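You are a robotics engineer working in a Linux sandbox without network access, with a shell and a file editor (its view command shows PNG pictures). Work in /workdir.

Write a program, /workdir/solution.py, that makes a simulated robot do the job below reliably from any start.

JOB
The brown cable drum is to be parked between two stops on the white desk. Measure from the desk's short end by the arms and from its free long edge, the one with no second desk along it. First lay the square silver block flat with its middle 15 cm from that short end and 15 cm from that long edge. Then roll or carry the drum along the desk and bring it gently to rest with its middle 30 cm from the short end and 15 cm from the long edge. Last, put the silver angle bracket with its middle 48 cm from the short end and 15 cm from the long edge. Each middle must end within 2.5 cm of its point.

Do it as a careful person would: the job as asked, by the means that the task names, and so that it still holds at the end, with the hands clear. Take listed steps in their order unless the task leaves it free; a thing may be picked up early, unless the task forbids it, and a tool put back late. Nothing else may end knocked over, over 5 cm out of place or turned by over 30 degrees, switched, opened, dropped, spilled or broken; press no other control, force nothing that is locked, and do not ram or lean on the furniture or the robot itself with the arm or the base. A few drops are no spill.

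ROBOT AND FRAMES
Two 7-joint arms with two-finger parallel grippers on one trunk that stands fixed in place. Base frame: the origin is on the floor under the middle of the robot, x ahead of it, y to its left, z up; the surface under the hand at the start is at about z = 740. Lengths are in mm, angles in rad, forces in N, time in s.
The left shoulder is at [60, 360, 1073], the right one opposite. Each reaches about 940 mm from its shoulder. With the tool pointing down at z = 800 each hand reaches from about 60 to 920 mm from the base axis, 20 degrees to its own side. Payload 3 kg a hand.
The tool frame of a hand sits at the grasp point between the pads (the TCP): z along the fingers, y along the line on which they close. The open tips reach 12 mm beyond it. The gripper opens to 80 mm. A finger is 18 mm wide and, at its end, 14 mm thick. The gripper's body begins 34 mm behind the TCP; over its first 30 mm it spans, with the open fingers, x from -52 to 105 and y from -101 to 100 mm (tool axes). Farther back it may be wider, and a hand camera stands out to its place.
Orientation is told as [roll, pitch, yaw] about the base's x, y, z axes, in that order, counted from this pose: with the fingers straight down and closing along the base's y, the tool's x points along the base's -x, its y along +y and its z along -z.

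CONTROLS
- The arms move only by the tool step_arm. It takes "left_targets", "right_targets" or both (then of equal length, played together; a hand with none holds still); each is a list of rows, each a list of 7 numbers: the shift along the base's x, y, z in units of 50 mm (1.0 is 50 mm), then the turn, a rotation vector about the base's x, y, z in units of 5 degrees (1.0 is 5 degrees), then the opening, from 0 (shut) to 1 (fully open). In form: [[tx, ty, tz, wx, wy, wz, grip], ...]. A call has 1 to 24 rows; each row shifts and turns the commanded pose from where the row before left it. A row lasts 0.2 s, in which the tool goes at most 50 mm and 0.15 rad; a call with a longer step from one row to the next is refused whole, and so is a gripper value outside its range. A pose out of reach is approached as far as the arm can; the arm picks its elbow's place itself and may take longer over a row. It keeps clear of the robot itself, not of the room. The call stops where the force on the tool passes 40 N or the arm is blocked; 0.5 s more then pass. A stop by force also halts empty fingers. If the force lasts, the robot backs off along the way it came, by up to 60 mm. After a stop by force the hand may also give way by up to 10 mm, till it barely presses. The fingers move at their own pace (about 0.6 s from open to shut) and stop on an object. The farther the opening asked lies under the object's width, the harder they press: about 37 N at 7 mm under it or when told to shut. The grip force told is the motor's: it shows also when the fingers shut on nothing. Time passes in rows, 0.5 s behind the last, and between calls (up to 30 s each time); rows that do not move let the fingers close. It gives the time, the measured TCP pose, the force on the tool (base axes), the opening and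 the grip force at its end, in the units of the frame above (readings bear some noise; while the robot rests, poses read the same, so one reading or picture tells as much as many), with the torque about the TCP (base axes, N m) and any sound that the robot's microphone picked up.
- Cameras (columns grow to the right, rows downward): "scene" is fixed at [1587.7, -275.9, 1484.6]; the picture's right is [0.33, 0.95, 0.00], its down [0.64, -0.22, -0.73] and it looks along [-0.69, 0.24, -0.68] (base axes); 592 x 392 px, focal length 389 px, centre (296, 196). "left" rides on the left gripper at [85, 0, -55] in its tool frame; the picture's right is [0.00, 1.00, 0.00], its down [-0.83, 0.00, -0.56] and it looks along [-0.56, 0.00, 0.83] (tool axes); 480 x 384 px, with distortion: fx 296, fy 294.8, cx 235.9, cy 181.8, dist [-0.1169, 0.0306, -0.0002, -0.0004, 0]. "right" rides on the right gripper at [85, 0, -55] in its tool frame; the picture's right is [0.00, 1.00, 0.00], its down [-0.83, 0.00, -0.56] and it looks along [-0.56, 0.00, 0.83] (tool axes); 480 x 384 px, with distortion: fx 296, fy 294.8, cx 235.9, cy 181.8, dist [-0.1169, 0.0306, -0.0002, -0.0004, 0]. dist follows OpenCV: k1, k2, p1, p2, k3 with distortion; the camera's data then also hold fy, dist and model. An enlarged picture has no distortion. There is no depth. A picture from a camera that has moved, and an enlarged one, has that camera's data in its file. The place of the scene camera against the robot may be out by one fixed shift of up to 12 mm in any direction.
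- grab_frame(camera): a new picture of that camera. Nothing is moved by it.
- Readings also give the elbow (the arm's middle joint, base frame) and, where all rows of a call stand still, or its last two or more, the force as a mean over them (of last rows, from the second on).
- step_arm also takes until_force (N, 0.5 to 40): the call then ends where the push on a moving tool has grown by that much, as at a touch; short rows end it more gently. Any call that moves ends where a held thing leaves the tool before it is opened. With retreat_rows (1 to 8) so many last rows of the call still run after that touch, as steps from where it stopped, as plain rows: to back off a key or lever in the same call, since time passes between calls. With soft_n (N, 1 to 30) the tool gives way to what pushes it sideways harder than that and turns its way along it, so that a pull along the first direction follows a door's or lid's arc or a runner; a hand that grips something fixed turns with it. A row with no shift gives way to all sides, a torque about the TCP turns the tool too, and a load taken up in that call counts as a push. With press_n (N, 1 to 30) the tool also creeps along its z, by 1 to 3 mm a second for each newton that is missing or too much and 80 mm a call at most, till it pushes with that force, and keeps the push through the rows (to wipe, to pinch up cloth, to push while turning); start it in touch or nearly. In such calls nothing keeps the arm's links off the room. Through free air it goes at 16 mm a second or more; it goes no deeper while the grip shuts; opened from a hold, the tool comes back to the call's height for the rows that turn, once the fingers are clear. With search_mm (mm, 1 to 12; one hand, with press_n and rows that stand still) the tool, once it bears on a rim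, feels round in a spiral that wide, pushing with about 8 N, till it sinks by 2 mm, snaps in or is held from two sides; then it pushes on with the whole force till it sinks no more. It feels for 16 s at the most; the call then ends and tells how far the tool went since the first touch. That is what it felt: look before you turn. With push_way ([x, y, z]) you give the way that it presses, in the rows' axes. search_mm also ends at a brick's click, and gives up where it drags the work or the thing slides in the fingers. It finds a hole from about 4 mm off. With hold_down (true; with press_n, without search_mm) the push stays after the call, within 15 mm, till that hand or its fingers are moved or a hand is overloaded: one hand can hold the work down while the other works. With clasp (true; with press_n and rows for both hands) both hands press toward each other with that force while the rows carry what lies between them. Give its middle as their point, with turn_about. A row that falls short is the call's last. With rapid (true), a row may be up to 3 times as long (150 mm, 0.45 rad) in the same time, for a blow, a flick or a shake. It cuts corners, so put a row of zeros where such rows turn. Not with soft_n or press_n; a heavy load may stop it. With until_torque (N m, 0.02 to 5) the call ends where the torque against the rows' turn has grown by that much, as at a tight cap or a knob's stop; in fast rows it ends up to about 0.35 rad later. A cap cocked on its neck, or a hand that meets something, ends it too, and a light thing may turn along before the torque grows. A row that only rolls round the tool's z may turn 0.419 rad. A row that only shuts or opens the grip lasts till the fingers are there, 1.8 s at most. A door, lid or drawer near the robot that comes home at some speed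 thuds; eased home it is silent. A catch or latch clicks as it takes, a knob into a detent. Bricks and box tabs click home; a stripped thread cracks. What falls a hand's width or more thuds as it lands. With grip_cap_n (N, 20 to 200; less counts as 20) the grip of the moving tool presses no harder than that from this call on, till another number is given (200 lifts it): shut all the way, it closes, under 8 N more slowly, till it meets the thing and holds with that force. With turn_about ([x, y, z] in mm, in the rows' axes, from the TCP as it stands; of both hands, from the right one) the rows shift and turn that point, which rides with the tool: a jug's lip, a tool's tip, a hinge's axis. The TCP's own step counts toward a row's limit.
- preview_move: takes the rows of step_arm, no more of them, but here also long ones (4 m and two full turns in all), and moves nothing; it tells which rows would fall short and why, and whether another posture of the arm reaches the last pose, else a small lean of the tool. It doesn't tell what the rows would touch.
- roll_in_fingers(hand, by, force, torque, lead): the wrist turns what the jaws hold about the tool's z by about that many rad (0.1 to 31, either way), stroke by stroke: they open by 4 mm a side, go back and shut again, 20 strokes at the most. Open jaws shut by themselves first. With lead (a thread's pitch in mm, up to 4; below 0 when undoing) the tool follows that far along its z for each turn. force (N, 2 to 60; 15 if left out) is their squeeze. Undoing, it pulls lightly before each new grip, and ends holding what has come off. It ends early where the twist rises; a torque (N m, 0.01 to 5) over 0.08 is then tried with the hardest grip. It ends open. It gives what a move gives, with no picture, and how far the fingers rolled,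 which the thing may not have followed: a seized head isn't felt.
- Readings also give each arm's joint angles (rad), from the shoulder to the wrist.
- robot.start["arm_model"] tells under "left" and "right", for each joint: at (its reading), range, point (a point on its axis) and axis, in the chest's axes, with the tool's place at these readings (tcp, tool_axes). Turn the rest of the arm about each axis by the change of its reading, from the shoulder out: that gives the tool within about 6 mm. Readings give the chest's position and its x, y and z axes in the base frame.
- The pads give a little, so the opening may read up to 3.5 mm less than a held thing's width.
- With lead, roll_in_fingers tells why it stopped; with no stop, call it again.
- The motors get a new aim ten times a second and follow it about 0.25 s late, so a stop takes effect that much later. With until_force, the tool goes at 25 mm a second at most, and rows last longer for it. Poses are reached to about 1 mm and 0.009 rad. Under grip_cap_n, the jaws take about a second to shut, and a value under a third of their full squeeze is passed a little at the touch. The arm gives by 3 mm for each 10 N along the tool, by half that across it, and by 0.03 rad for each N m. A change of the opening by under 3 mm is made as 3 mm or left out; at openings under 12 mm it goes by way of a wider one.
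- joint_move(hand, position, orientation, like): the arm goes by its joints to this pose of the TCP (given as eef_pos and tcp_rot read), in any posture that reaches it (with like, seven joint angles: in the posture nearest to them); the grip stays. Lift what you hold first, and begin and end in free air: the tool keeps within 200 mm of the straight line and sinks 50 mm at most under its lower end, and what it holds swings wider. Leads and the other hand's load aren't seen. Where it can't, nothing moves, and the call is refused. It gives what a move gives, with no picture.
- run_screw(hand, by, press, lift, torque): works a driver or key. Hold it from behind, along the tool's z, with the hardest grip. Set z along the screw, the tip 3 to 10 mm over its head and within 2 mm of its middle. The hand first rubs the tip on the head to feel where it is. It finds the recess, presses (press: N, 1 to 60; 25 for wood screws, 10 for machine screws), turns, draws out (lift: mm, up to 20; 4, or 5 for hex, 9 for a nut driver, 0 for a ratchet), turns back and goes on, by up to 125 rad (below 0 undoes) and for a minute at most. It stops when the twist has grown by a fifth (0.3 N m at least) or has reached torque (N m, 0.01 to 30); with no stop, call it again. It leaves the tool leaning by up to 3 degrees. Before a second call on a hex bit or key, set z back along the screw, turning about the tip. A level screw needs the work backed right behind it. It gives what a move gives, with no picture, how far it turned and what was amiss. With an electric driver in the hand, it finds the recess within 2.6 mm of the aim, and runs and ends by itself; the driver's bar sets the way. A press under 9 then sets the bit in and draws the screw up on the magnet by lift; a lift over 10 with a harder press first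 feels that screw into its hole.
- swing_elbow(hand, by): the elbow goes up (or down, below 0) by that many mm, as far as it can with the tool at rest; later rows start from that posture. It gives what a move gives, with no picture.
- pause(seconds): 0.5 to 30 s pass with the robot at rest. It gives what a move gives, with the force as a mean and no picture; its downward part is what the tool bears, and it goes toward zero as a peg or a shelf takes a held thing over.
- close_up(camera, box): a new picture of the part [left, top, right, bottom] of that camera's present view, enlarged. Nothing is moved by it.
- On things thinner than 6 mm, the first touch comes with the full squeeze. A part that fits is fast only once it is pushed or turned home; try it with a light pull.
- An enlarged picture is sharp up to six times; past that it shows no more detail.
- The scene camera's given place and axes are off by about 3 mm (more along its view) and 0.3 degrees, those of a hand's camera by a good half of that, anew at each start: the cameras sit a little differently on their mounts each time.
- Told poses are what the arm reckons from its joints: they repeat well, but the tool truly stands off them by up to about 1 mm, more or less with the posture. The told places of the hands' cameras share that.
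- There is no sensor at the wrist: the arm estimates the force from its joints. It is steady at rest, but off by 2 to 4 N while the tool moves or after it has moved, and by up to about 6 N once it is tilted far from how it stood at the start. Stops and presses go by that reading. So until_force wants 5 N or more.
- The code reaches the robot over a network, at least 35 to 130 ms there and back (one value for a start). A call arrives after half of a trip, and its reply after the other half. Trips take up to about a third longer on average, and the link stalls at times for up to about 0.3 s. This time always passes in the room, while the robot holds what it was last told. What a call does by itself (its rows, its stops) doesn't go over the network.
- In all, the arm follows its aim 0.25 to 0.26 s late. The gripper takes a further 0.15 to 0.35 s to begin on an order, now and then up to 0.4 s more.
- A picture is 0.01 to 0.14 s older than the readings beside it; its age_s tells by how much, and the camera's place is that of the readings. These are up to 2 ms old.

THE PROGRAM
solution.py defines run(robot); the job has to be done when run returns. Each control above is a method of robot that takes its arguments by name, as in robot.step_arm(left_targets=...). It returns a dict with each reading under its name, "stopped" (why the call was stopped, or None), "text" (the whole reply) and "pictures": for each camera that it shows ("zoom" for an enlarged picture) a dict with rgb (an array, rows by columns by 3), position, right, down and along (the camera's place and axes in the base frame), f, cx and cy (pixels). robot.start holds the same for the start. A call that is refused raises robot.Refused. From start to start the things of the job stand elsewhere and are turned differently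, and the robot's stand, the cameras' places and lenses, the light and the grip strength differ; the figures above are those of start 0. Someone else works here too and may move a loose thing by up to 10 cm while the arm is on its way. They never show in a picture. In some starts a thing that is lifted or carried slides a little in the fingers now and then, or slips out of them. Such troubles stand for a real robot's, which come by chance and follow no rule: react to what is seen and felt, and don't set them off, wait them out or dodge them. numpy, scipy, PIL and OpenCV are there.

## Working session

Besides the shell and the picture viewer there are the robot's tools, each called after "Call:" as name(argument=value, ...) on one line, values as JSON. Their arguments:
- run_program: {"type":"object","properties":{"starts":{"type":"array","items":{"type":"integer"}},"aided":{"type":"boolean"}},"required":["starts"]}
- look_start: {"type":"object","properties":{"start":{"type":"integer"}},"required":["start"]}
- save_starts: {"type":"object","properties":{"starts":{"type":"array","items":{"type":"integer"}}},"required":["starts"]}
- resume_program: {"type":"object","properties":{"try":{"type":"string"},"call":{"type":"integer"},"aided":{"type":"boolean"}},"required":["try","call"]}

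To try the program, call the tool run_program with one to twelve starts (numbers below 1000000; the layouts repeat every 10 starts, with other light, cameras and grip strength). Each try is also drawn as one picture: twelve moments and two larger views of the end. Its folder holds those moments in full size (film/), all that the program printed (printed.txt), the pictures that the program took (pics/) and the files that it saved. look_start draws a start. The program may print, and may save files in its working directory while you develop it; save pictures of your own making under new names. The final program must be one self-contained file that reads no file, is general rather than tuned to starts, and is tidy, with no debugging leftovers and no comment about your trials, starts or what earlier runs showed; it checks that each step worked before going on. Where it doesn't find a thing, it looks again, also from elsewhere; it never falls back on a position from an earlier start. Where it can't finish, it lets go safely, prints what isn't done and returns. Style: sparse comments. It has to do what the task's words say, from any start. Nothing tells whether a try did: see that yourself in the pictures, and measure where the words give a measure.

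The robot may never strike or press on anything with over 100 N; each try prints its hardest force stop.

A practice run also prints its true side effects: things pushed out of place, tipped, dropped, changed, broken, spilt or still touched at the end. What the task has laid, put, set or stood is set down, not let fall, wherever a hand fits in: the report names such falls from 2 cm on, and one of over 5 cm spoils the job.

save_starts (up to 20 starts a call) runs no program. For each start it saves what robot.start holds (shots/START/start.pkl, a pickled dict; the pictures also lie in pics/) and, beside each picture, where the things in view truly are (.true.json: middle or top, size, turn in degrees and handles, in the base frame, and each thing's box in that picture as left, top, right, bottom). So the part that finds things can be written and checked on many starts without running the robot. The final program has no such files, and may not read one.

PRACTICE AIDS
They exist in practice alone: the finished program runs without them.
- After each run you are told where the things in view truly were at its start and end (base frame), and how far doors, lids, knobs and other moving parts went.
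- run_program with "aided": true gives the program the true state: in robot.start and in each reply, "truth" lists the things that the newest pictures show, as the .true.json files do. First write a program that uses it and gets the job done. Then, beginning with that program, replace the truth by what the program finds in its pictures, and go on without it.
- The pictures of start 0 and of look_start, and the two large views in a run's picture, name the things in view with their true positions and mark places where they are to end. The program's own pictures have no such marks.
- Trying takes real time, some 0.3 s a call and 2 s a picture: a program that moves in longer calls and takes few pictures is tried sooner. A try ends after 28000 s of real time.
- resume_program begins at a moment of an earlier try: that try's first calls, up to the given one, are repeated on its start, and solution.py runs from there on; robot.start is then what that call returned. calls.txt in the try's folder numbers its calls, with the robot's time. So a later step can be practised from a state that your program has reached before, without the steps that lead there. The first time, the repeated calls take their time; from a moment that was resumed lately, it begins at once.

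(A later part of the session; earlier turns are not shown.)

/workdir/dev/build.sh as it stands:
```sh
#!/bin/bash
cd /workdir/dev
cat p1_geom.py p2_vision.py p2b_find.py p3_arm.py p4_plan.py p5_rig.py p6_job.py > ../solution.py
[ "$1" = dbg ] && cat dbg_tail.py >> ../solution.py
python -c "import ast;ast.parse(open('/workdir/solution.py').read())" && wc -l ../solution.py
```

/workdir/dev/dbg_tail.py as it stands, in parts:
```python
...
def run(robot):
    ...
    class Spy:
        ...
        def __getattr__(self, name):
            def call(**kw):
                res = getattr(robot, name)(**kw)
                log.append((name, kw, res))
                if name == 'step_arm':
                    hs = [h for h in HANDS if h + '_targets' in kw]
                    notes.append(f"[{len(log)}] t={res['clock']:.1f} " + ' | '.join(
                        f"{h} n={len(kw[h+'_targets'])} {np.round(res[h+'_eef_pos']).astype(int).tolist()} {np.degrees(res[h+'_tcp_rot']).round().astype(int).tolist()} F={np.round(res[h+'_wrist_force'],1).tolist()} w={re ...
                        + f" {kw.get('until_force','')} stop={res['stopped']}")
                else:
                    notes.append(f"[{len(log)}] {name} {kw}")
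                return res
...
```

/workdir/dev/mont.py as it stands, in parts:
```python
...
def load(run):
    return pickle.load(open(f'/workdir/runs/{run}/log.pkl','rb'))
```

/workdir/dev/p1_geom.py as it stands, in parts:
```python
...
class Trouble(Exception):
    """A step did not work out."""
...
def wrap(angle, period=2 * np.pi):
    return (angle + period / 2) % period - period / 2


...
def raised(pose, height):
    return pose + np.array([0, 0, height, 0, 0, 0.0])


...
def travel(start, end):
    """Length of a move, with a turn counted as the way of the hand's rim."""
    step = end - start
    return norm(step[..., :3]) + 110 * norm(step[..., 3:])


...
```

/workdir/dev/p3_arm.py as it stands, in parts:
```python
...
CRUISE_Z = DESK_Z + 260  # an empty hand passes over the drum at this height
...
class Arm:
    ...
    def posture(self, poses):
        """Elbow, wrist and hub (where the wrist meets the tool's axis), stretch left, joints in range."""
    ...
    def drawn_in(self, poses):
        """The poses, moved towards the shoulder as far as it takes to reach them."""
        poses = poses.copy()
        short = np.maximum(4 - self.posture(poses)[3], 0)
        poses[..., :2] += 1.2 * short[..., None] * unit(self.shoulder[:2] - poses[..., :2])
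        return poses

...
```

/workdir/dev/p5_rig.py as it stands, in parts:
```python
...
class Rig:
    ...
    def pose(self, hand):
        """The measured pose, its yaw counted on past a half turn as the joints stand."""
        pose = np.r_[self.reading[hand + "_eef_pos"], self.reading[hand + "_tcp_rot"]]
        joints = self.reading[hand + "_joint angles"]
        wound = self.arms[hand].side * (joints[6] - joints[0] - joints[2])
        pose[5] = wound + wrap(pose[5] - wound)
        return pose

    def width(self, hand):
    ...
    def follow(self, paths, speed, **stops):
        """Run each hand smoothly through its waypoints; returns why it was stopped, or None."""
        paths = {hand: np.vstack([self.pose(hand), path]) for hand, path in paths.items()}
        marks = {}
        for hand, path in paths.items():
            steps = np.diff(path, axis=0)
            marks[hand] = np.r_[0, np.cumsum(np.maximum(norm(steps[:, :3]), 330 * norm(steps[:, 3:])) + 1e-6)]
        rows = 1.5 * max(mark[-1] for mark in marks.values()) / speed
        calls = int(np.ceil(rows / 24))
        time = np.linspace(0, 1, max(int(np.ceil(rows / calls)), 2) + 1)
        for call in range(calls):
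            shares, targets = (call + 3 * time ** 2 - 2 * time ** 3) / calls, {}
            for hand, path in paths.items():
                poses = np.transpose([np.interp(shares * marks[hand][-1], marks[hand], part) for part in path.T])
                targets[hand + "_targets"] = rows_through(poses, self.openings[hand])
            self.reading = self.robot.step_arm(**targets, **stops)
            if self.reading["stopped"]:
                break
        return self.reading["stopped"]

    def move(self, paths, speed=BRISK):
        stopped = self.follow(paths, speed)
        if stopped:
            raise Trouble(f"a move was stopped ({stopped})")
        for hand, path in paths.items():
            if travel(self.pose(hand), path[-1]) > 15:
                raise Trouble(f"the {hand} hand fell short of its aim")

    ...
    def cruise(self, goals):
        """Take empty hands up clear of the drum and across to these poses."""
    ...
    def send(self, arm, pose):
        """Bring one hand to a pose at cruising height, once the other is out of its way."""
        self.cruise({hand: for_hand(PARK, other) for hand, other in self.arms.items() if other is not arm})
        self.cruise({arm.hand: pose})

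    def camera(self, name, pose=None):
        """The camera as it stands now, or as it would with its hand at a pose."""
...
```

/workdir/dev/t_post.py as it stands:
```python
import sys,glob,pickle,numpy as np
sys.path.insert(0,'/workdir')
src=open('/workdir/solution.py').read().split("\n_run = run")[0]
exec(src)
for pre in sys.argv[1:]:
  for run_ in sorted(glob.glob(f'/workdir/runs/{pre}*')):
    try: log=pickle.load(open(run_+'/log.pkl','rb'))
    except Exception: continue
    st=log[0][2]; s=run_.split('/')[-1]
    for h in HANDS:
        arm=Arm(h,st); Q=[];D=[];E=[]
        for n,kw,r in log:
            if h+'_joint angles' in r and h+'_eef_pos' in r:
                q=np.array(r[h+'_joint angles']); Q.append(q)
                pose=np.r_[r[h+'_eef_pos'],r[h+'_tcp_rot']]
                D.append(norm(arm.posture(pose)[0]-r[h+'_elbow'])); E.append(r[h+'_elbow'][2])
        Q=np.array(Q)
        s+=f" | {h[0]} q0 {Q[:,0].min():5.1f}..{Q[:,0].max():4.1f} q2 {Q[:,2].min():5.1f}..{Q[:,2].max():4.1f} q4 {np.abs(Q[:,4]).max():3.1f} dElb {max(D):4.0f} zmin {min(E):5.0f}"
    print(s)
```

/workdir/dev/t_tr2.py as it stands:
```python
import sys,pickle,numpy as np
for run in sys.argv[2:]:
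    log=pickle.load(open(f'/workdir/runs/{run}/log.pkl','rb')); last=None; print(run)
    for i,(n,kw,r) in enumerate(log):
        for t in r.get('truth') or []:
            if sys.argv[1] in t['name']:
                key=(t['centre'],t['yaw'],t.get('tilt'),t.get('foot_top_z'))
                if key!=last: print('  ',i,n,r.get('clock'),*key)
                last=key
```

```bash
cd /workdir/dev && ./build.sh dbg; cat ../runs/019_start54/notes.txt | cut -c1-260
```

```text
1318 ../solution.py
park                         t=2.8 [400.0, 480.0, 1150.0] [0.0, -0.0, -0.0] q=[-0.09, -0.65, -0.2, 2.46, -0.12, 1.32, -0.22] elbow-model=[-14.0, 44.0, -3.0] stop=None
swing 300                    t=3.7 [400.0, 480.0, 1150.0] [0.0, 0.0, 0.0] q=[-0.09, -0.65, -0.2, 2.46, -0.12, 1.32, -0.22] elbow-model=[-13.0, 44.0, -3.0] stop=None
      clock: 3.7 left_eef_pos: [399.8, 480.1, 1150.1] left_tcp_rot: [0.0, 0.0, 0.0] left_wrist_force: [0.9, -0.5, -2.3] left_torque: [-0.12, 0.04, -0.16] left_gripper_width: 80.0 left_grasp_force: 0.0 left_
go                           t=8.1 [456.0, -16.0, 1000.0] [0.0, 0.0, 20.0] q=[0.2, 0.09, 0.57, 2.16, -0.07, 0.9, 1.15] elbow-model=[10.0, 11.0, -1.0] stop=None
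swing 300                    t=9.0 [456.0, -16.0, 1000.0] [0.0, 0.0, 20.0] q=[0.2, 0.09, 0.57, 2.16, -0.07, 0.9, 1.15] elbow-model=[10.0, 11.0, -1.0] stop=None
      clock: 9.0 left_eef_pos: [456.1, -16.1, 999.7] left_tcp_rot: [0.004, 0.0, 0.347] left_wrist_force: [-0.6, 0.6, 0.5] left_torque: [-0.18, -0.06, -0.09] left_gripper_width: 80.0 left_grasp_force: 0.1 le
go                           t=12.1 [760.0, 96.0, 1000.0] [-0.0, -10.0, 62.0] q=[0.25, 0.72, 0.22, 1.22, -0.34, 1.22, 1.62] elbow-model=[9.0, 20.0, -1.0] stop=None
swing 300                    t=13.0 [760.0, 96.0, 1000.0] [-0.0, -10.0, 62.0] q=[0.25, 0.71, 0.22, 1.22, -0.34, 1.22, 1.62] elbow-model=[9.0, 20.0, -2.0] stop=None
      clock: 13.0 left_eef_pos: [759.7, 96.0, 1000.3] left_tcp_rot: [-0.003, -0.176, 1.086] left_wrist_force: [0.5, -1.1, -0.4] left_torque: [0.03, 0.03, -0.13] left_gripper_width: 80.0 left_grasp_force: 0.
go                           t=19.4 [760.0, 96.0, 1000.0] [0.0, -10.0, -60.0] q=[-0.18, 0.75, 0.72, 1.38, -0.41, 1.04, -0.5] elbow-model=[29.0, 76.0, -19.0] stop=None
swing 300                    t=20.7 [760.0, 96.0, 1000.0] [0.0, -10.0, -60.0] q=[0.04, 0.66, 0.39, 1.39, -0.15, 1.0, -0.63] elbow-model=[15.0, 40.0, -5.0] stop=None
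      clock: 20.7 left_eef_pos: [760.0, 95.8, 1000.1] left_tcp_rot: [0.0, -0.174, -1.049] left_wrist_force: [0.0, 0.3, -1.3] left_torque: [-0.08, -0.07, -0.09] left_gripper_width: 80.0 left_grasp_force: 0.1
go                           t=27.1 [700.0, 30.0, 1000.0] [-0.0, -10.0, -180.0] q=[0.04, 0.85, 0.7, 1.12, -0.42, 1.48, -2.48] elbow-model=[32.0, 57.0, -18.0] stop=None
swing 300                    t=28.5 [700.0, 30.0, 1000.0] [-0.0, -10.0, -180.0] q=[0.29, 0.75, 0.26, 1.13, -0.1, 1.43, -2.62] elbow-model=[11.0, 22.0, -2.0] stop=None
      clock: 28.5 left_eef_pos: [700.1, 29.9, 1000.1] left_tcp_rot: [-0.002, -0.173, -3.138] left_wrist_force: [-0.2, -0.6, -1.4] left_torque: [-0.06, 0.01, -0.15] left_gripper_width: 80.0 left_grasp_force:
swing 300                    t=29.5 [700.0, 30.0, 1000.0] [-0.0, -10.0, -180.0] q=[0.29, 0.75, 0.26, 1.13, -0.1, 1.43, -2.62] elbow-model=[11.0, 22.0, -2.0] stop=None
      clock: 29.5 left_eef_pos: [700.2, 30.1, 1000.0] left_tcp_rot: [-0.004, -0.173, -3.137] left_wrist_force: [-0.2, -0.5, -1.5] left_torque: [-0.07, 0.02, -0.15] left_gripper_width: 80.0 left_grasp_force:
go                           t=32.1 [558.0, 58.0, 1020.0] [0.0, -8.0, -135.0] q=[0.28, 0.18, 0.24, 1.98, 0.11, 1.03, -1.91] elbow-model=[6.0, 10.0, -0.0] stop=None
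go                           t=34.1 [378.0, 29.0, 1020.0] [0.0, 12.0, -135.0] q=[0.44, -0.21, 0.42, 2.43, -0.17, 0.92, -1.4] elbow-model=[-21.0, -17.0, -1.0] stop=None
go                           t=40.9 [400.0, 480.0, 1150.0] [0.0, 0.0, -0.0] q=[-0.29, -0.63, -0.04, 2.46, -0.02, 1.31, -0.32] elbow-model=[-3.0, 9.0, -0.0] stop=None
swing 300                    t=41.8 [400.0, 480.0, 1150.0] [0.0, 0.0, -0.0] q=[-0.29, -0.63, -0.04, 2.46, -0.02, 1.31, -0.32] elbow-model=[-3.0, 9.0, -0.0] stop=None
      clock: 41.8 left_eef_pos: [400.0, 479.9, 1150.3] left_tcp_rot: [0.0, 0.003, -0.005] left_wrist_force: [0.7, -0.8, -0.7] left_torque: [0.02, 0.19, 0.02] left_gripper_width: 80.0 left_grasp_force: 0.1 l
go                           t=46.2 [456.0, -17.0, 1000.0] [0.0, -0.0, 20.0] q=[-0.06, 0.12, 0.83, 2.16, -0.11, 0.91, 1.2] elbow-model=[17.0, 18.0, -1.0] stop=None
go                           t=49.2 [760.0, 96.0, 1000.0] [-0.0, -10.0, 61.0] q=[0.12, 0.75, 0.43, 1.21, -0.48, 1.25, 1.67] elbow-model=[18.0, 38.0, -7.0] stop=None
go                           t=61.2 [700.0, 30.0, 1000.0] [-0.0, -10.0, -180.0] q=[-0.13, 1.04, 1.12, 1.08, -0.77, 1.6, -2.35] elbow-model=[51.0, 84.0, -50.0] stop=None
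go                           t=63.9 [559.0, 58.0, 1019.0] [-0.0, -8.0, -135.0] q=[-0.71, 0.67, 1.41, 1.95, -0.58, 1.16, -1.43] elbow-model=[91.0, 139.0, -56.0] stop=None
go                           t=65.9 [378.0, 30.0, 1020.0] [0.0, 12.0, -135.0] q=[-1.07, 0.46, 2.01, 2.39, -0.7, 1.13, -1.0] elbow-model=[104.0, 76.0, -27.0] stop=None
go                           t=72.7 [400.0, 480.0, 1150.0] [-0.0, -0.0, -0.0] q=[-2.36, 1.01, 2.35, 2.41, -0.64, 1.57, 0.29] elbow-model=[-14.0, 249.0, -87.0] stop=None
joint_move                   t=78.3 [400.0, 480.0, 1150.0] [-0.0, -0.0, -0.0] q=[-0.11, -0.64, -0.19, 2.46, -0.11, 1.31, -0.23] elbow-model=[-13.0, 42.0, -3.0] stop=None
      clock: 78.3 left_eef_pos: [400.3, 479.9, 1150.2] left_tcp_rot: [-0.003, -0.003, -0.003] left_wrist_force: [1.6, -0.7, 0.9] left_torque: [0.06, 0.15, -0.05] left_gripper_width: 80.0 left_grasp_force: 0
go                           t=82.7 [455.0, -16.0, 1000.0] [-0.0, 0.0, 20.0] q=[0.18, 0.09, 0.59, 2.17, -0.06, 0.9, 1.15] elbow-model=[10.0, 11.0, -0.0] stop=None
go                           t=85.7 [760.0, 96.0, 1000.0] [0.0, -10.0, 62.0] q=[0.24, 0.72, 0.24, 1.21, -0.34, 1.23, 1.62] elbow-model=[9.0, 21.0, -2.0] stop=None
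go                           t=97.8 [700.0, 29.0, 1000.0] [0.0, -10.0, -180.0] q=[-0.09, 0.97, 0.98, 1.09, -0.65, 1.55, -2.39] elbow-model=[46.0, 77.0, -36.0] stop=None
joint_move                   t=100.5 [700.0, 29.0, 1000.0] [-0.0, -10.0, -180.0] q=[0.59, 0.75, -0.22, 1.12, 0.22, 1.44, -2.76] elbow-model=[-8.0, -18.0, -2.0] stop=None
      clock: 100.5 left_eef_pos: [699.6, 29.1, 999.9] left_tcp_rot: [-0.002, -0.175, -3.14] left_wrist_force: [0.4, 0.8, -2.4] left_torque: [-0.22, 0.2, -0.05] left_gripper_width: 80.0 left_grasp_force: 0.1
go                           t=112.6 [760.0, 96.0, 1001.0] [-0.0, -10.0, 62.0] q=[0.98, 0.94, -0.96, 1.2, 0.56, 1.28, 1.21] elbow-model=[-32.0, -92.0, -38.0] stop=None
go                           t=124.6 [700.0, 31.0, 1000.0] [-0.0, -10.0, -180.0] q=[0.58, 0.74, -0.2, 1.13, 0.21, 1.44, -2.76] elbow-model=[-8.0, -17.0, -1.0] stop=None
go                           t=127.2 [559.0, 58.0, 1020.0] [0.0, -8.0, -135.0] q=[0.81, 0.18, -0.32, 1.97, 0.22, 1.04, -1.97] elbow-model=[-8.0, -14.0, -1.0] stop=None
swing 300                    t=128.2 [559.0, 58.0, 1020.0] [0.0, -8.0, -135.0] q=[0.81, 0.18, -0.32, 1.97, 0.22, 1.04, -1.98] elbow-model=[-7.0, -13.0, -1.0] stop=None
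      clock: 128.2 left_eef_pos: [559.3, 57.8, 1019.7] left_tcp_rot: [0.001, -0.142, -2.356] left_wrist_force: [1.0, -0.4, -1.3] left_torque: [-0.01, 0.11, -0.08] left_gripper_width: 80.0 left_grasp_force: 
go                           t=130.2 [378.0, 29.0, 1020.0] [0.0, 12.0, -135.0] q=[0.97, -0.19, -0.1, 2.43, -0.28, 0.94, -1.31] elbow-model=[5.0, 4.0, 0.0] stop=None
swing 300                    t=131.1 [378.0, 28.0, 1020.0] [1.0, 12.0, -135.0] q=[0.97, -0.19, -0.09, 2.43, -0.29, 0.94, -1.3] elbow-model=[5.0, 4.0, 0.0] stop=None
      clock: 131.1 left_eef_pos: [377.7, 28.4, 1020.3] left_tcp_rot: [0.009, 0.211, -2.351] left_wrist_force: [3.4, -0.3, -2.1] left_torque: [0.1, 0.29, -0.13] left_gripper_width: 80.0 left_grasp_force: 0.0
go                           t=137.9 [400.0, 480.0, 1150.0] [-0.0, -0.0, -0.0] q=[0.17, -0.7, -0.41, 2.46, -0.26, 1.34, -0.1] elbow-model=[-24.0, 98.0, -13.0] stop=None
swing 300                    t=138.9 [400.0, 480.0, 1150.0] [-0.0, -0.0, -0.0] q=[0.07, -0.67, -0.33, 2.46, -0.2, 1.33, -0.15] elbow-model=[-21.0, 76.0, -8.0] stop=None
      clock: 138.9 left_eef_pos: [400.0, 480.1, 1149.6] left_tcp_rot: [-0.005, -0.003, -0.007] left_wrist_force: [1.3, -0.1, 0.5] left_torque: [-0.06, 0.19, 0.03] left_gripper_width: 80.0 left_grasp_force: 
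```

```bash
cd /workdir/dev && python - <<'E'
p='p5_rig.py'; s=open(p).read()
s=s.replace('''        joints = self.reading[hand + "_joint angles"]
        wound = self.arms[hand].side * (joints[6] - joints[0] - joints[2])
        pose[5] = wound + wrap(pose[5] - wound)
        return pose
''','''        joints = self.joints(hand)
        wound = self.arms[hand].side * (joints[6] - joints[0] - joints[2])
        pose[5] = wound + wrap(pose[5] - wound)
        return pose

    def joints(self, hand):
        return self.reading[hand + "_joint angles"]
''')
s=s.replace('''        for hand, path in paths.items():
            if travel(self.pose(hand), path[-1]) > 15:
                raise Trouble(f"the {hand} hand fell short of its aim")
''','''        for hand, path in paths.items():
            self.raise_elbow(hand)
            if travel(self.pose(hand), path[-1]) > 15:
                raise Trouble(f"the {hand} hand fell short of its aim")

    def raise_elbow(self, hand):
        """Turning the hand carries the elbow sideways, but the clearances count on its being up."""
        if self.reading[hand + "_elbow"][2] < self.arms[hand].posture(self.pose(hand))[0][2] - 12:
            self.reading = self.robot.swing_elbow(hand=hand, by=300)

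    def unwind(self, arm):
        """Bring a twisted upper arm back to its usual posture, well above the desk."""
        if abs(self.joints(arm.hand)[2]) > 1.0:
            pose = self.pose(arm.hand)
            high = arm.drawn_in(raised(pose, max(CRUISE_Z + 80 - pose[2], 10)))
            self.move({arm.hand: [high]})
            swing, lean, twist, elbow, _, bend, roll = self.joints(arm.hand)
            self.reading = self.robot.joint_move(
                hand=arm.hand, position=high[:3].tolist(), orientation=wrap(high[3:]).tolist(),
                like=[swing + twist, lean * float(np.cos(twist)), 0, elbow, 0, bend, roll])
            self.move({arm.hand: [pose]})
''')
s=s.replace('''        self.cruise({arm.hand: pose})
''','''        self.cruise({arm.hand: pose})
        self.unwind(arm)
''')
open(p,'w').write(s)
p='dbg_tail.py'; s=open(p).read()
s=s.replace('''                    notes.append(f"[{len(log)}] {name} {kw}")''','''                    notes.append(f"[{len(log)}] {name} {kw}" + (f" -> q={np.round(res[kw['hand']+'_joint angles'],1).tolist()} {res[kw['hand']+'_eef_pos']} stop={res['stopped']}" if 'hand' in kw else ''))''')
open(p,'w').write(s)
E
./build.sh dbg; python - <<'E'
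import pickle
r=pickle.load(open('/workdir/runs/018_start79/log.pkl','rb'))[1][2]
print({k:type(v) for k,v in r.items()}); print(type(r['left_joint angles'][0]))
E
```

```text
1340 ../solution.py
{'stopped': <class 'NoneType'>, 'text': <class 'str'>, 'clock': <class 'float'>, 'left_eef_pos': <class 'list'>, 'left_tcp_rot': <class 'list'>, 'left_wrist_force': <class 'list'>, 'left_torque': <class 'list'>, 'left_gripper_width': <class 'float'>, 'left_grasp_force': <class 'float'>, 'left_joint angles': <class 'list'>, 'left_elbow': <class 'list'>, 'right_eef_pos': <class 'list'>, 'right_tcp_rot': <class 'list'>, 'right_wrist_force': <class 'list'>, 'right_torque': <class 'list'>, 'right_gripper_width': <class 'float'>, 'right_grasp_force': <class 'float'>, 'right_joint angles': <class 'list'>, 'right_elbow': <class 'list'>, "left joints allow a turn about the tool's z of": <class 'list'>, "right joints allow a turn about the tool's z of": <class 'list'>, 'chest position': <class 'list'>, 'chest axes': <class 'list'>, 'truth': <class 'list'>, 'pictures': <class 'dict'>}
<class 'float'>
```

```bash
cd /workdir/runs && for r in 017_start68 018_start84 018_start86; do echo == $r; n=$(grep -n "not in the fingers" $r/notes.txt | head -1 | cut -d: -f1); sed -n "$((n-16)),$((n+4))p" $r/notes.txt | cut -c1-250; python ../dev/t_tr2.py block $r; done
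```

```text
== 017_start68
    fit motor mount block n=1 reach=40 at [451.0, -53.0] -> [442.0, -47.5] yaw=81 score=0.76 err=[-3.0, 0.5] dyaw=-0.4 z=748.0 tilt=0
    fit angle bracket n=1 reach=40 at [451.0, -53.0] -> [441.3, -45.6] yaw=81 score=0.48 err=[-314.7, -65.6] dyaw=-135.4 z=765.0 tilt=0
  PLAN block left open=66 pick=[442.0, -47.0, 754.0] [0.0, 0.0, -9.0] place=[363.0, 5.0, 754.0] [0.0, 0.0, -0.0] via=[] cost=0.0 clutter=[[355.0, -248.0]] corner=[208.5, 159.8] yaw=-0.1
[43] t=59.8 right n=16 [400, -481, 1150] [0, 0, 0] F=[-0.4, -0.3, -1.5] w=80.0 g=0.0 q=[-0.2, -0.6, -0.1, 2.5, -0.1, 1.3, -0.3]  stop=None
[44] t=64.3 left n=20 [442, -48, 1000] [0, 0, -9] F=[0.7, 1.6, -3.0] w=65.9 g=0.1 q=[0.3, 0.1, 0.6, 2.1, -0.1, 0.9, 0.7]  stop=None
[45] close_up {'camera': 'left', 'box': [126, 172, 392, 384]}
    fit cable drum n=1 reach=63 at [749.0, -63.0] -> [755.5, -65.5] yaw=-1 score=0.92 err=[5.5, -1.5] dyaw=-0.8 z=838.0 tilt=0
[46] close_up {'camera': 'left', 'box': [146, 11, 324, 153]}
    fit motor mount block n=1 reach=30 at [442.0, -47.0] -> [445.9, -48.5] yaw=81 score=0.82 err=[0.9, -0.5] dyaw=-0.4 z=748.0 tilt=0
[47] t=66.7 left n=7 [442, -47, 809] [0, 0, -9] F=[0.9, 0.6, -2.5] w=65.9 g=0.1 q=[0.4, 0.5, 0.4, 2.2, -0.4, 0.5, 0.9]  stop=None
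[48] close_up {'camera': 'left', 'box': [50, 52, 418, 346]}
    fit motor mount block n=1 reach=30 at [446.0, -48.0] -> [445.9, -47.9] yaw=81 score=0.74 err=[0.9, 0.1] dyaw=-0.4 z=748.0 tilt=0
[49] t=67.8 left n=2 [446, -48, 809] [0, 0, -9] F=[-0.2, -0.2, -1.4] w=65.9 g=0.1 q=[0.4, 0.5, 0.4, 2.2, -0.4, 0.5, 0.9]  stop=None
[50] t=70.6 left n=6 [446, -47, 755] [0, 0, -9] F=[-0.3, 0.7, -3.2] w=65.9 g=0.1 q=[0.4, 0.7, 0.3, 2.1, -0.5, 0.5, 1.0] 10 stop=None
[51] t=72.4 left n=4 [446, -47, 755] [0, 0, -9] F=[-0.1, 0.7, -3.0] w=39.7 g=26.5 q=[0.4, 0.7, 0.3, 2.1, -0.5, 0.5, 1.0]  stop=None
[52] t=73.5 left n=3 [446, -48, 780] [0, 0, -9] F=[0.7, -0.3, -3.5] w=32.3 g=0.1 q=[0.4, 0.6, 0.4, 2.1, -0.4, 0.5, 0.9]  stop=None
>>> Looking again: the block is not in the fingers.
[53] t=74.0 left n=6 [446, -48, 781] [0, 0, -9] F=[0.9, -0.9, -2.8] w=4.5 g=0.0 q=[0.4, 0.6, 0.4, 2.1, -0.4, 0.5, 0.9]  stop=stopped in row 1 (left hand): the held thing left the tool; the commanded pose is now the measured one
[54] t=76.0 left n=4 [446, -48, 780] [0, 0, -9] F=[1.0, -0.9, -3.1] w=65.9 g=0.1 q=[0.4, 0.6, 0.4, 2.1, -0.4, 0.5, 0.9]  stop=None
[55] t=78.1 left n=8 [446, -48, 1000] [0, 0, -9] F=[0.5, 1.8, -1.2] w=65.9 g=0.1 q=[0.3, 0.1, 0.6, 2.1, -0.1, 0.9, 0.7]  stop=None
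[56] t=81.5 left n=14 [430, 300, 1180] [0, 25, 0] F=[0.2, -0.5, -3.5] w=65.9 g=0.0 q=[-0.0, -0.3, 0.1, 2.1, 0.1, 1.8, 0.1] | right n=14 [430, -300, 1179] [0, 25, 0] F=[-2.3, -0.1, 1.1] w=80.0 g=0.0 q=[-0.0, -0.3, 0.1, 2.1, 0.1, 1.8, 0.1]  stop=None
017_start68
   0 start 0.0 [539.0, -56.0, 748.0] -100.0 0 [740.0, 756.0]
   27 step_arm 38.7 [479.0, -51.0, 748.0] -99.0 0 [740.0, 756.0]
   28 close_up None [477.0, -51.0, 748.0] -99.0 0 [740.0, 756.0]
   29 step_arm 40.8 [445.0, -48.0, 748.0] -99.0 0 [740.0, 756.0]
   51 step_arm 72.4 [446.0, -46.0, 748.0] -100.0 0 [740.0, 756.0]
   52 step_arm 73.5 [447.0, -45.0, 749.0] -99.0 2 [740.0, 757.0]
   53 step_arm 74.0 [447.0, -44.0, 748.0] -99.0 0 [740.0, 756.0]
   79 step_arm 111.5 [447.0, -43.0, 772.0] -99.0 0 [763.0, 780.0]
   80 step_arm 114.2 [362.0, 5.0, 773.0] -90.0 0 [764.0, 781.0]
   81 step_arm 117.0 [362.0, 5.0, 748.0] -90.0 0 [740.0, 756.0]
== 018_start84
[22] grab_frame {'camera': 'right'}
  PLAN block left open=66 pick=[455.0, -18.0, 754.0] [0.0, 0.0, 21.0] place=[363.0, 5.0, 754.0] [0.0, 0.0, -0.0] via=[] cost=0.6 clutter=[[440.0, -180.0]] corner=[208.8, 161.1] yaw=-0.3
[23] t=38.1 right n=19 [400, -480, 1150] [0, 0, 0] F=[-1.5, -1.3, -0.5] w=80.0 g=0.1 q=[-0.0, -0.7, -0.3, 2.5, -0.2, 1.3, -0.2]  stop=None
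[24] t=42.6 left n=19 [455, -18, 1000] [0, 0, 21] F=[0.6, 0.6, 0.1] w=65.9 g=0.0 q=[0.2, 0.1, 0.6, 2.2, -0.1, 0.9, 1.2]  stop=None
[25] close_up {'camera': 'left', 'box': [6, 122, 333, 384]}
    fit cable drum n=1 reach=63 at [642.0, -26.0] -> [640.9, -27.5] yaw=0 score=0.88 err=[-1.1, 0.5] dyaw=0.0 z=838.0 tilt=0
[26] close_up {'camera': 'left', 'box': [147, 13, 324, 155]}
    fit motor mount block n=1 reach=30 at [455.0, -18.0] -> [456.0, -16.9] yaw=22 score=0.90 err=[0.0, 1.1] dyaw=1.5 z=748.0 tilt=0
[27] close_up {'camera': 'left', 'box': [185, 256, 299, 347]}
    fit angle bracket n=1 reach=30 at [781.0, 116.0] -> [774.2, 114.6] yaw=150 score=0.73 err=[-4.8, -0.4] dyaw=-2.0 z=765.0 tilt=0
[28] t=45.5 left n=7 [456, -18, 809] [0, 0, 20] F=[0.1, 0.3, 0.4] w=65.9 g=0.0 q=[0.3, 0.5, 0.4, 2.2, -0.4, 0.5, 1.4]  stop=None
[29] close_up {'camera': 'left', 'box': [52, 45, 424, 342]}
    fit motor mount block n=1 reach=30 at [456.0, -17.0] -> [455.0, -18.2] yaw=20 score=0.85 err=[-1.0, -0.2] dyaw=-0.8 z=748.0 tilt=0
[30] t=46.8 left n=2 [454, -18, 810] [0, 0, 20] F=[0.5, 0.5, 0.6] w=65.9 g=0.1 q=[0.3, 0.5, 0.4, 2.2, -0.4, 0.5, 1.4]  stop=None
[31] t=49.8 left n=6 [455, -19, 755] [0, 0, 20] F=[0.3, -0.6, -1.1] w=65.9 g=0.0 q=[0.4, 0.6, 0.3, 2.2, -0.4, 0.4, 1.4] 10 stop=None
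[32] t=52.0 left n=4 [455, -19, 755] [0, 0, 20] F=[0.4, -0.5, -0.9] w=0.0 g=33.6 q=[0.4, 0.6, 0.3, 2.2, -0.4, 0.4, 1.4]  stop=None
>>> Looking again: the block is not in the fingers.
[33] t=53.9 left n=6 [455, -18, 809] [0, 0, 20] F=[-0.1, 0.3, 0.0] w=0.0 g=34.2 q=[0.4, 0.5, 0.4, 2.2, -0.4, 0.5, 1.4]  stop=None
[34] t=55.9 left n=4 [455, -19, 809] [0, 0, 20] F=[-0.2, 0.5, 0.0] w=66.7 g=0.0 q=[0.4, 0.5, 0.4, 2.2, -0.4, 0.5, 1.4]  stop=None
[35] t=57.9 left n=7 [455, -18, 1000] [0, 0, 20] F=[-0.6, -0.2, 0.0] w=66.7 g=0.0 q=[0.2, 0.1, 0.5, 2.2, -0.1, 0.9, 1.2]  stop=None
[36] t=61.3 left n=14 [430, 299, 1179] [0, 25, 0] F=[-1.0, -0.5, 0.5] w=66.7 g=0.1 q=[0.0, -0.3, 0.1, 2.1, 0.1, 1.8, 0.1] | right n=14 [430, -300, 1180] [0, 25, 0] F=[-0.7, -1.3, 0.3] w=80.0 g=0.1 q=[0.1, -0.3, 0.0, 2.1, 0.1, 1.8, 0.1]  stop=None
018_start84
   0 start 0.0 [456.0, -18.0, 748.0] -159.0 0 [740.0, 756.0]
   31 step_arm 49.8 [536.0, 8.0, 748.0] -161.0 0 [740.0, 756.0]
   76 step_arm 125.4 [536.0, 7.0, 748.0] -160.0 0 [740.0, 756.0]
   77 step_arm 126.6 [537.0, 8.0, 773.0] -161.0 0 [765.0, 781.0]
   78 step_arm 130.7 [365.0, 6.0, 773.0] 179.0 0 [765.0, 781.0]
   79 step_arm 133.6 [365.0, 5.0, 748.0] 179.0 0 [740.0, 756.0]
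   80 step_arm 135.5 [365.0, 6.0, 748.0] 179.0 0 [740.0, 756.0]
== 018_start86
[15] t=13.1 left n=11 [400, 480, 1150] [0, 0, 0] F=[0.1, -0.4, -1.8] w=80.0 g=0.1 q=[-0.1, -0.6, -0.2, 2.5, -0.1, 1.3, -0.2]  stop=None
[16] t=17.5 right n=19 [631, -337, 1121] [0, 12, -90] F=[-1.6, -0.6, 0.5] w=80.0 g=0.0 q=[0.0, 0.0, -0.1, 1.9, 0.2, 1.2, 1.5]  stop=None
[17] grab_frame {'camera': 'right'}
  PLAN block right open=66 pick=[801.0, -79.0, 756.0] [0.0, -10.0, 34.0] place=[694.0, -334.0, 756.0] [0.0, -10.0, -0.0] via=[] cost=1.0 clutter=[[935.0, -145.0]] corner=[540.4, -489.4] yaw=90.0
[18] t=21.8 right n=13 [712, -211, 1060] [0, 1, -28] F=[0.4, -0.8, -1.8] w=65.9 g=0.0 q=[0.2, 0.4, 0.1, 1.6, -0.0, 1.2, 0.7]  stop=None
[19] t=24.9 right n=13 [794, -85, 1000] [0, -10, 35] F=[0.8, -0.1, 0.2] w=65.9 g=0.1 q=[0.2, 0.8, 0.3, 1.2, -0.2, 1.0, -0.2]  stop=None
[20] close_up {'camera': 'right', 'box': [146, 83, 480, 350]}
    fit cable drum n=1 reach=63 at [853.0, 101.0] -> [854.0, 101.5] yaw=90 score=0.91 err=[1.0, 0.5] dyaw=0.0 z=838.0 tilt=0
[21] close_up {'camera': 'right', 'box': [143, 0, 334, 152]}
    fit motor mount block n=1 reach=30 at [802.0, -78.0] -> [802.2, -78.2] yaw=34 score=0.87 err=[0.2, -0.2] dyaw=0.1 z=748.0 tilt=0
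[22] t=27.4 right n=7 [793, -84, 810] [0, -10, 34] F=[-0.1, -1.3, -0.7] w=65.9 g=0.1 q=[0.2, 1.0, 0.2, 1.2, -0.2, 0.7, -0.2]  stop=None
[23] close_up {'camera': 'right', 'box': [53, 43, 421, 337]}
    fit motor mount block n=1 reach=30 at [802.0, -78.0] -> [802.2, -78.9] yaw=34 score=0.82 err=[0.2, -0.9] dyaw=-0.3 z=748.0 tilt=0
[24] t=28.7 right n=2 [794, -85, 810] [0, -10, 34] F=[-0.2, -0.2, -1.3] w=65.9 g=0.1 q=[0.2, 1.0, 0.2, 1.2, -0.2, 0.7, -0.2]  stop=None
[25] t=31.6 right n=6 [801, -79, 756] [0, -10, 34] F=[-0.1, -0.1, -0.6] w=65.9 g=0.1 q=[0.2, 1.2, 0.2, 1.1, -0.2, 0.7, -0.2] 10 stop=None
[26] t=33.8 right n=4 [801, -79, 756] [0, -10, 34] F=[-0.1, -0.8, -0.7] w=0.0 g=17.7 q=[0.2, 1.2, 0.2, 1.1, -0.2, 0.7, -0.2]  stop=None
>>> Looking again: the block is not in the fingers.
[27] t=35.5 right n=6 [793, -85, 810] [0, -10, 34] F=[-1.6, -0.5, -2.3] w=0.0 g=17.9 q=[0.2, 1.0, 0.2, 1.3, -0.2, 0.7, -0.2]  stop=None
[28] t=37.5 right n=4 [793, -85, 810] [0, -10, 34] F=[-1.3, -0.5, -2.6] w=65.5 g=0.1 q=[0.2, 1.0, 0.2, 1.3, -0.2, 0.7, -0.2]  stop=None
[29] t=39.5 right n=7 [793, -85, 1000] [0, -10, 34] F=[-2.8, -0.1, -0.9] w=65.5 g=0.0 q=[0.2, 0.7, 0.2, 1.2, -0.1, 1.0, -0.2]  stop=None
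[30] t=43.5 left n=17 [430, 301, 1180] [0, 25, 0] F=[0.9, 1.2, -1.2] w=80.0 g=0.1 q=[0.1, -0.3, 0.1, 2.1, 0.1, 1.8, 0.1] | right n=17 [430, -300, 1181] [0, 25, 0] F=[0.4, -0.1, -0.1] w=65.5 g=0.0 q=[0.0, -0.3, 0.1, 2.1, 0.1, 1.8, 0.1]  stop=None
018_start86
   0 start 0.0 [802.0, -78.0, 748.0] -56.0 0 [740.0, 756.0]
   25 step_arm 31.6 [807.0, -157.0, 748.0] -59.0 0 [740.0, 756.0]
   52 step_arm 66.7 [808.0, -157.0, 748.0] -59.0 0 [740.0, 756.0]
   53 step_arm 67.9 [807.0, -156.0, 773.0] -59.0 0 [765.0, 781.0]
   54 step_arm 70.5 [752.0, -245.0, 773.0] -74.0 0 [765.0, 781.0]
   55 step_arm 73.1 [695.0, -334.0, 771.0] -90.0 0 [763.0, 779.0]
   56 step_arm 75.8 [695.0, -334.0, 748.0] -90.0 1 [740.0, 756.0]
   57 step_arm 77.2 [696.0, -334.0, 748.0] -90.0 0 [740.0, 756.0]
```

Call:
run_program(starts=[79,82,84,90,91,92,93,94,95,96,97,98], aided=true)

```text
start 79: the program ran to its end; ended at 311 s after 197 calls; force stops 0; side effects: none; picture: runs/020_start79/film.png
truly, at the start (base frame, mm): motor mount block middle [580.0, -188.0, 748.0], turned -170.0 degrees; white desk top [700.0, -150.0, 740.0], turned 0.0 degrees; cable drum middle [828.0, -380.0, 838.0], turned 0.0 degrees; angle bracket middle [650.0, -109.0, 765.0], turned 64.0 degrees; nylon gear middle [450.0, -338.0, 747.0], turned 0.0 degrees
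truly, at the end (base frame, mm): motor mount block middle [364.0, 53.0, 748.0], turned -180.0 degrees; white desk top [700.0, -150.0, 740.0], turned 0.0 degrees; cable drum middle [515.0, 53.0, 838.0], turned 0.0 degrees; angle bracket middle [697.0, 50.0, 765.0], turned 59.0 degrees; nylon gear middle [450.0, -338.0, 747.0], turned 0.0 degrees
Looking again: the block is no longer where it was.
Looking again: a move was stopped (stopped in row 7 (right hand): the held thing left the tool; the commanded pose is now the measured one).
The block stands 1 mm from its point.
Looking again: the drum has slid in the fingers.
The drum stands 4 mm from its point.
The bracket stands 3 mm from its point.
Done.

start 82: the program ran to its end; ended at 156 s after 91 calls; force stops 0; side effects: none; picture: runs/020_start82/film.png
truly, at the start (base frame, mm): motor mount block middle [571.0, 15.0, 748.0], turned 46.0 degrees; white desk top [700.0, -250.0, 740.0], turned 0.0 degrees; cable drum middle [617.0, -363.0, 838.0], turned 0.0 degrees; angle bracket middle [861.0, -183.0, 765.0], turned -62.0 degrees; nylon gear middle [383.0, -300.0, 747.0], turned 0.0 degrees
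truly, at the end (base frame, mm): motor mount block middle [366.0, -54.0, 748.0], turned 0.0 degrees; white desk top [700.0, -250.0, 740.0], turned 0.0 degrees; cable drum middle [510.0, -51.0, 838.0], turned 0.0 degrees; angle bracket middle [695.0, -54.0, 765.0], turned 68.0 degrees; nylon gear middle [383.0, -300.0, 747.0], turned 0.0 degrees
The block stands 1 mm from its point.
The drum stands 0 mm from its point.
The bracket stands 4 mm from its point.
Done.

start 84: the program ran to its end; ended at 152 s after 85 calls; force stops 0; side effects: none; picture: runs/020_start84/film.png
truly, at the start (base frame, mm): motor mount block middle [456.0, -18.0, 748.0], turned -159.0 degrees; white desk top [700.0, -200.0, 740.0], turned 0.0 degrees; cable drum middle [642.0, -28.0, 838.0], turned 0.0 degrees; angle bracket middle [779.0, 115.0, 765.0], turned 62.0 degrees; nylon gear middle [450.0, -185.0, 747.0], turned 0.0 degrees
truly, at the end (base frame, mm): motor mount block middle [364.0, 5.0, 748.0], turned 180.0 degrees; white desk top [700.0, -200.0, 740.0], turned 0.0 degrees; cable drum middle [510.0, 5.0, 838.0], turned -1.0 degrees; angle bracket middle [694.0, 3.0, 765.0], turned 180.0 degrees
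The block stands 0 mm from its point.
The drum stands 2 mm from its point.
The bracket stands 2 mm from its point.
Done.

start 90: the program ran to its end; ended at 191 s after 135 calls; force stops 0; side effects: none; picture: runs/020_start90/film.png
truly, at the start (base frame, mm): motor mount block middle [622.0, -146.0, 748.0], turned -13.0 degrees; white desk top [900.0, 100.0, 740.0], turned 90.0 degrees; cable drum middle [707.0, 99.0, 838.0], turned 90.0 degrees; angle bracket middle [649.0, 286.0, 765.0], turned 135.0 degrees
truly, at the end (base frame, mm): motor mount block middle [698.0, -233.0, 748.0], turned 0.0 degrees; white desk top [900.0, 100.0, 740.0], turned 90.0 degrees; cable drum middle [695.0, -76.0, 840.0], turned 90.0 degrees; angle bracket middle [696.0, 98.0, 765.0], turned 90.0 degrees
Looking again: a move was stopped (stopped in row 11 (right hand): the held thing left the tool; the commanded pose is now the measured one).
The block stands 0 mm from its point.
Looking again: the drum has slid in the fingers.
The drum stands 1 mm from its point.
The bracket stands 1 mm from its point.
Done.

start 91: the program ran to its end; ended at 131 s after 84 calls; force stops 0; side effects: none; picture: runs/020_start91/film.png
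truly, at the start (base frame, mm): motor mount block middle [693.0, -136.0, 748.0], turned -47.0 degrees; white desk top [900.0, 0.0, 740.0], turned 90.0 degrees; cable drum middle [725.0, 66.0, 838.0], turned 90.0 degrees; angle bracket middle [670.0, 335.0, 765.0], turned -46.0 degrees; nylon gear middle [950.0, -190.0, 747.0], turned 90.0 degrees
truly, at the end (base frame, mm): motor mount block middle [696.0, -337.0, 748.0], turned -90.0 degrees; white desk top [900.0, 0.0, 740.0], turned 90.0 degrees; cable drum middle [692.0, -183.0, 838.0], turned 90.0 degrees; angle bracket middle [691.0, -7.0, 765.0], turned -90.0 degrees
The block stands 3 mm from its point.
The drum stands 1 mm from its point.
The bracket stands 0 mm from its point.
Done.

start 92: the program ran to its end; ended at 156 s after 90 calls; force stops 0; side effects: none; picture: runs/020_start92/film.png
truly, at the start (base frame, mm): motor mount block middle [571.0, 15.0, 748.0], turned 46.0 degrees; white desk top [700.0, -250.0, 740.0], turned 0.0 degrees; cable drum middle [617.0, -363.0, 838.0], turned 0.0 degrees; angle bracket middle [861.0, -183.0, 765.0], turned -62.0 degrees; nylon gear middle [383.0, -300.0, 747.0], turned 0.0 degrees
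truly, at the end (base frame, mm): motor mount block middle [366.0, -47.0, 748.0], turned 90.0 degrees; white desk top [700.0, -250.0, 740.0], turned 0.0 degrees; cable drum middle [515.0, -46.0, 840.0], turned 0.0 degrees; angle bracket middle [695.0, -48.0, 765.0], turned 57.0 degrees; nylon gear middle [383.0, -300.0, 747.0], turned 0.0 degrees
The block stands 2 mm from its point.
The drum stands 2 mm from its point.
The bracket stands 3 mm from its point.
Done.

start 93: the program ran to its end; ended at 125 s after 76 calls; force stops 0; side effects: none; picture: runs/020_start93/film.png
truly, at the start (base frame, mm): motor mount block middle [598.0, 86.0, 748.0], turned 60.0 degrees; white desk top [900.0, 0.0, 740.0], turned 90.0 degrees; cable drum middle [845.0, 146.0, 838.0], turned 90.0 degrees; angle bracket middle [690.0, 242.0, 765.0], turned 159.0 degrees; nylon gear middle [950.0, -113.0, 747.0], turned 90.0 degrees
truly, at the end (base frame, mm): motor mount block middle [697.0, -332.0, 748.0], turned 90.0 degrees; white desk top [900.0, 0.0, 740.0], turned 90.0 degrees; cable drum middle [694.0, -185.0, 838.0], turned 90.0 degrees; angle bracket middle [694.0, -2.0, 765.0], turned 90.0 degrees
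The block stands 2 mm from its point.
The drum stands 2 mm from its point.
The bracket stands 2 mm from its point.
Done.

start 94: the program ran to its end; ended at 223 s after 133 calls; force stops 0; side effects: none; picture: runs/020_start94/film.png
truly, at the start (base frame, mm): motor mount block middle [456.0, -18.0, 748.0], turned -159.0 degrees; white desk top [700.0, -200.0, 740.0], turned 0.0 degrees; cable drum middle [642.0, -28.0, 838.0], turned 0.0 degrees; angle bracket middle [779.0, 115.0, 765.0], turned 62.0 degrees; nylon gear middle [450.0, -185.0, 747.0], turned 0.0 degrees
truly, at the end (base frame, mm): motor mount block middle [364.0, 2.0, 748.0], turned -180.0 degrees; white desk top [700.0, -200.0, 740.0], turned 0.0 degrees; cable drum middle [515.0, 1.0, 838.0], turned 0.0 degrees; angle bracket middle [693.0, 4.0, 765.0], turned -180.0 degrees
The block stands 2 mm from its point.
Looking again: the drum has slid in the fingers.
The drum stands 1 mm from its point.
The bracket stands 1 mm from its point.
Done.

start 95: the program ran to its end; ended at 135 s after 82 calls; force stops 0; side effects: none; picture: runs/020_start95/film.png
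truly, at the start (base frame, mm): motor mount block middle [663.0, 18.0, 748.0], turned 129.0 degrees; white desk top [950.0, -50.0, 740.0], turned 90.0 degrees; cable drum middle [748.0, 18.0, 838.0], turned 90.0 degrees; angle bracket middle [698.0, 339.0, 765.0], turned -71.0 degrees
truly, at the end (base frame, mm): motor mount block middle [745.0, -388.0, 748.0], turned 91.0 degrees; white desk top [950.0, -50.0, 740.0], turned 90.0 degrees; cable drum middle [746.0, -232.0, 840.0], turned 90.0 degrees; angle bracket middle [745.0, -58.0, 765.0], turned -90.0 degrees
The block stands 2 mm from its point.
The drum stands 1 mm from its point.
The bracket stands 3 mm from its point.
Done.

start 96: the program ran to its end; ended at 246 s after 169 calls; force stops 0; side effects: none; picture: runs/020_start96/film.png
truly, at the start (base frame, mm): motor mount block middle [802.0, -78.0, 748.0], turned -56.0 degrees; white desk top [900.0, 0.0, 740.0], turned 90.0 degrees; cable drum middle [853.0, 101.0, 838.0], turned 90.0 degrees; angle bracket middle [747.0, 328.0, 765.0], turned -35.0 degrees
truly, at the end (base frame, mm): motor mount block middle [694.0, -338.0, 748.0], turned -89.0 degrees; white desk top [900.0, 0.0, 740.0], turned 90.0 degrees; cable drum middle [694.0, -177.0, 840.0], turned 91.0 degrees; angle bracket middle [693.0, -12.0, 765.0], turned -90.0 degrees
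Looking again: the block is not in the fingers.
The block stands 1 mm from its point.
Looking again: the drum is no longer where it was.
The drum stands 12 mm from its point.
The drum stands 8 mm from its point.
The bracket stands 2 mm from its point.
Done.

start 97: the program ran to its end; ended at 221 s after 137 calls; force stops 0; side effects: none; picture: runs/020_start97/film.png
truly, at the start (base frame, mm): motor mount block middle [688.0, -245.0, 748.0], turned 67.0 degrees; white desk top [900.0, 0.0, 740.0], turned 90.0 degrees; cable drum middle [779.0, -78.0, 838.0], turned 90.0 degrees; angle bracket middle [743.0, 400.0, 765.0], turned -51.0 degrees
truly, at the end (base frame, mm): motor mount block middle [693.0, -335.0, 748.0], turned 90.0 degrees; white desk top [900.0, 0.0, 740.0], turned 90.0 degrees; cable drum middle [691.0, -179.0, 840.0], turned 90.0 degrees; angle bracket middle [691.0, -5.0, 765.0], turned -90.0 degrees
Looking again: the block is no longer where it was.
Looking again: the drum has slid in the fingers.
The drum stands 217 mm from its point.
The block stands 0 mm from its point.
The drum stands 1 mm from its point.
The bracket stands 3 mm from its point.
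Done.

start 98: the program ran to its end; ended at 145 s after 85 calls; force stops 0; side effects: none; picture: runs/020_start98/film.png
truly, at the start (base frame, mm): motor mount block middle [539.0, -56.0, 748.0], turned -100.0 degrees; white desk top [700.0, -200.0, 740.0], turned 0.0 degrees; cable drum middle [750.0, -64.0, 838.0], turned 0.0 degrees; angle bracket middle [756.0, 20.0, 765.0], turned 126.0 degrees; nylon gear middle [360.0, -250.0, 747.0], turned 0.0 degrees
truly, at the end (base frame, mm): motor mount block middle [363.0, 6.0, 748.0], turned -90.0 degrees; white desk top [700.0, -200.0, 740.0], turned 0.0 degrees; cable drum middle [512.0, 6.0, 838.0], turned 0.0 degrees; angle bracket middle [693.0, 7.0, 765.0], turned 30.0 degrees
The block stands 0 mm from its point.
The drum stands 6 mm from its point.
The bracket stands 1 mm from its point.
Done.
```

```bash
cd /workdir/dev && python t_post.py 020; grep -c swing_elbow ../runs/020*/notes.txt; grep joint_move ../runs/020*/notes.txt | cut -c1-400
```

```text
020_start79 | l q0  -0.1.. 0.7 q2  -0.3.. 0.4 q4 0.3 dElb   73 zmin  1173 | r q0  -0.4.. 0.7 q2  -0.5.. 0.7 q4 0.4 dElb  183 zmin  1098
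020_start82 | l q0  -0.1.. 0.8 q2  -0.4.. 0.3 q4 0.2 dElb   91 zmin  1258 | r q0  -0.6.. 0.2 q2   0.0.. 0.6 q4 0.5 dElb   94 zmin  1117
020_start84 | l q0  -0.5.. 0.4 q2  -0.2.. 0.7 q4 0.6 dElb   73 zmin  1109 | r q0  -0.1.. 0.7 q2  -0.2.. 0.1 q4 0.1 dElb   51 zmin  1356
020_start90 | l q0  -0.1.. 0.6 q2  -0.4.. 0.1 q4 0.3 dElb   94 zmin  1200 | r q0  -0.4.. 0.3 q2  -0.1.. 0.4 q4 0.3 dElb   49 zmin  1238
020_start91 | l q0  -0.1.. 0.5 q2  -0.2.. 0.2 q4 0.1 dElb   48 zmin  1198 | r q0  -0.6.. 0.3 q2  -0.0.. 0.5 q4 0.2 dElb   56 zmin  1192
020_start92 | l q0  -0.1.. 0.9 q2  -0.6.. 0.2 q4 0.4 dElb  163 zmin  1255 | r q0  -0.4.. 0.3 q2  -0.0.. 0.6 q4 0.5 dElb   84 zmin  1120
020_start93 | l q0  -0.1.. 0.6 q2  -0.5.. 0.1 q4 0.6 dElb   93 zmin  1155 | r q0  -0.5.. 0.5 q2  -0.0.. 0.4 q4 0.3 dElb   50 zmin  1199
020_start94 | l q0  -0.5.. 0.4 q2  -0.2.. 0.7 q4 0.7 dElb   80 zmin  1111 | r q0  -0.2.. 0.6 q2  -0.4.. 0.7 q4 0.3 dElb  151 zmin  1352
020_start95 | l q0  -0.0.. 0.6 q2  -0.4.. 0.1 q4 0.5 dElb  102 zmin  1131 | r q0  -0.5.. 0.5 q2  -0.1.. 0.6 q4 0.6 dElb   65 zmin  1196
020_start96 | l q0  -0.1.. 0.6 q2  -0.3.. 0.2 q4 0.6 dElb   78 zmin  1147 | r q0  -0.2.. 0.4 q2  -0.1.. 0.3 q4 0.2 dElb   29 zmin  1121
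020_start97 | l q0  -0.0.. 0.5 q2  -0.3.. 0.1 q4 0.2 dElb   72 zmin  1201 | r q0  -0.7.. 0.3 q2  -0.0.. 0.5 q4 0.3 dElb   65 zmin  1152
020_start98 | l q0  -0.4.. 0.6 q2  -0.4.. 0.6 q4 0.3 dElb   86 zmin  1137 | r q0  -0.3.. 0.5 q2  -0.2.. 0.5 q4 0.2 dElb   44 zmin  1223
../runs/020_start79/notes.txt:3
../runs/020_start82/notes.txt:2
../runs/020_start84/notes.txt:2
../runs/020_start90/notes.txt:0
../runs/020_start91/notes.txt:0
../runs/020_start92/notes.txt:3
../runs/020_start93/notes.txt:0
../runs/020_start94/notes.txt:5
../runs/020_start95/notes.txt:2
../runs/020_start96/notes.txt:0
../runs/020_start97/notes.txt:0
../runs/020_start98/notes.txt:0
```

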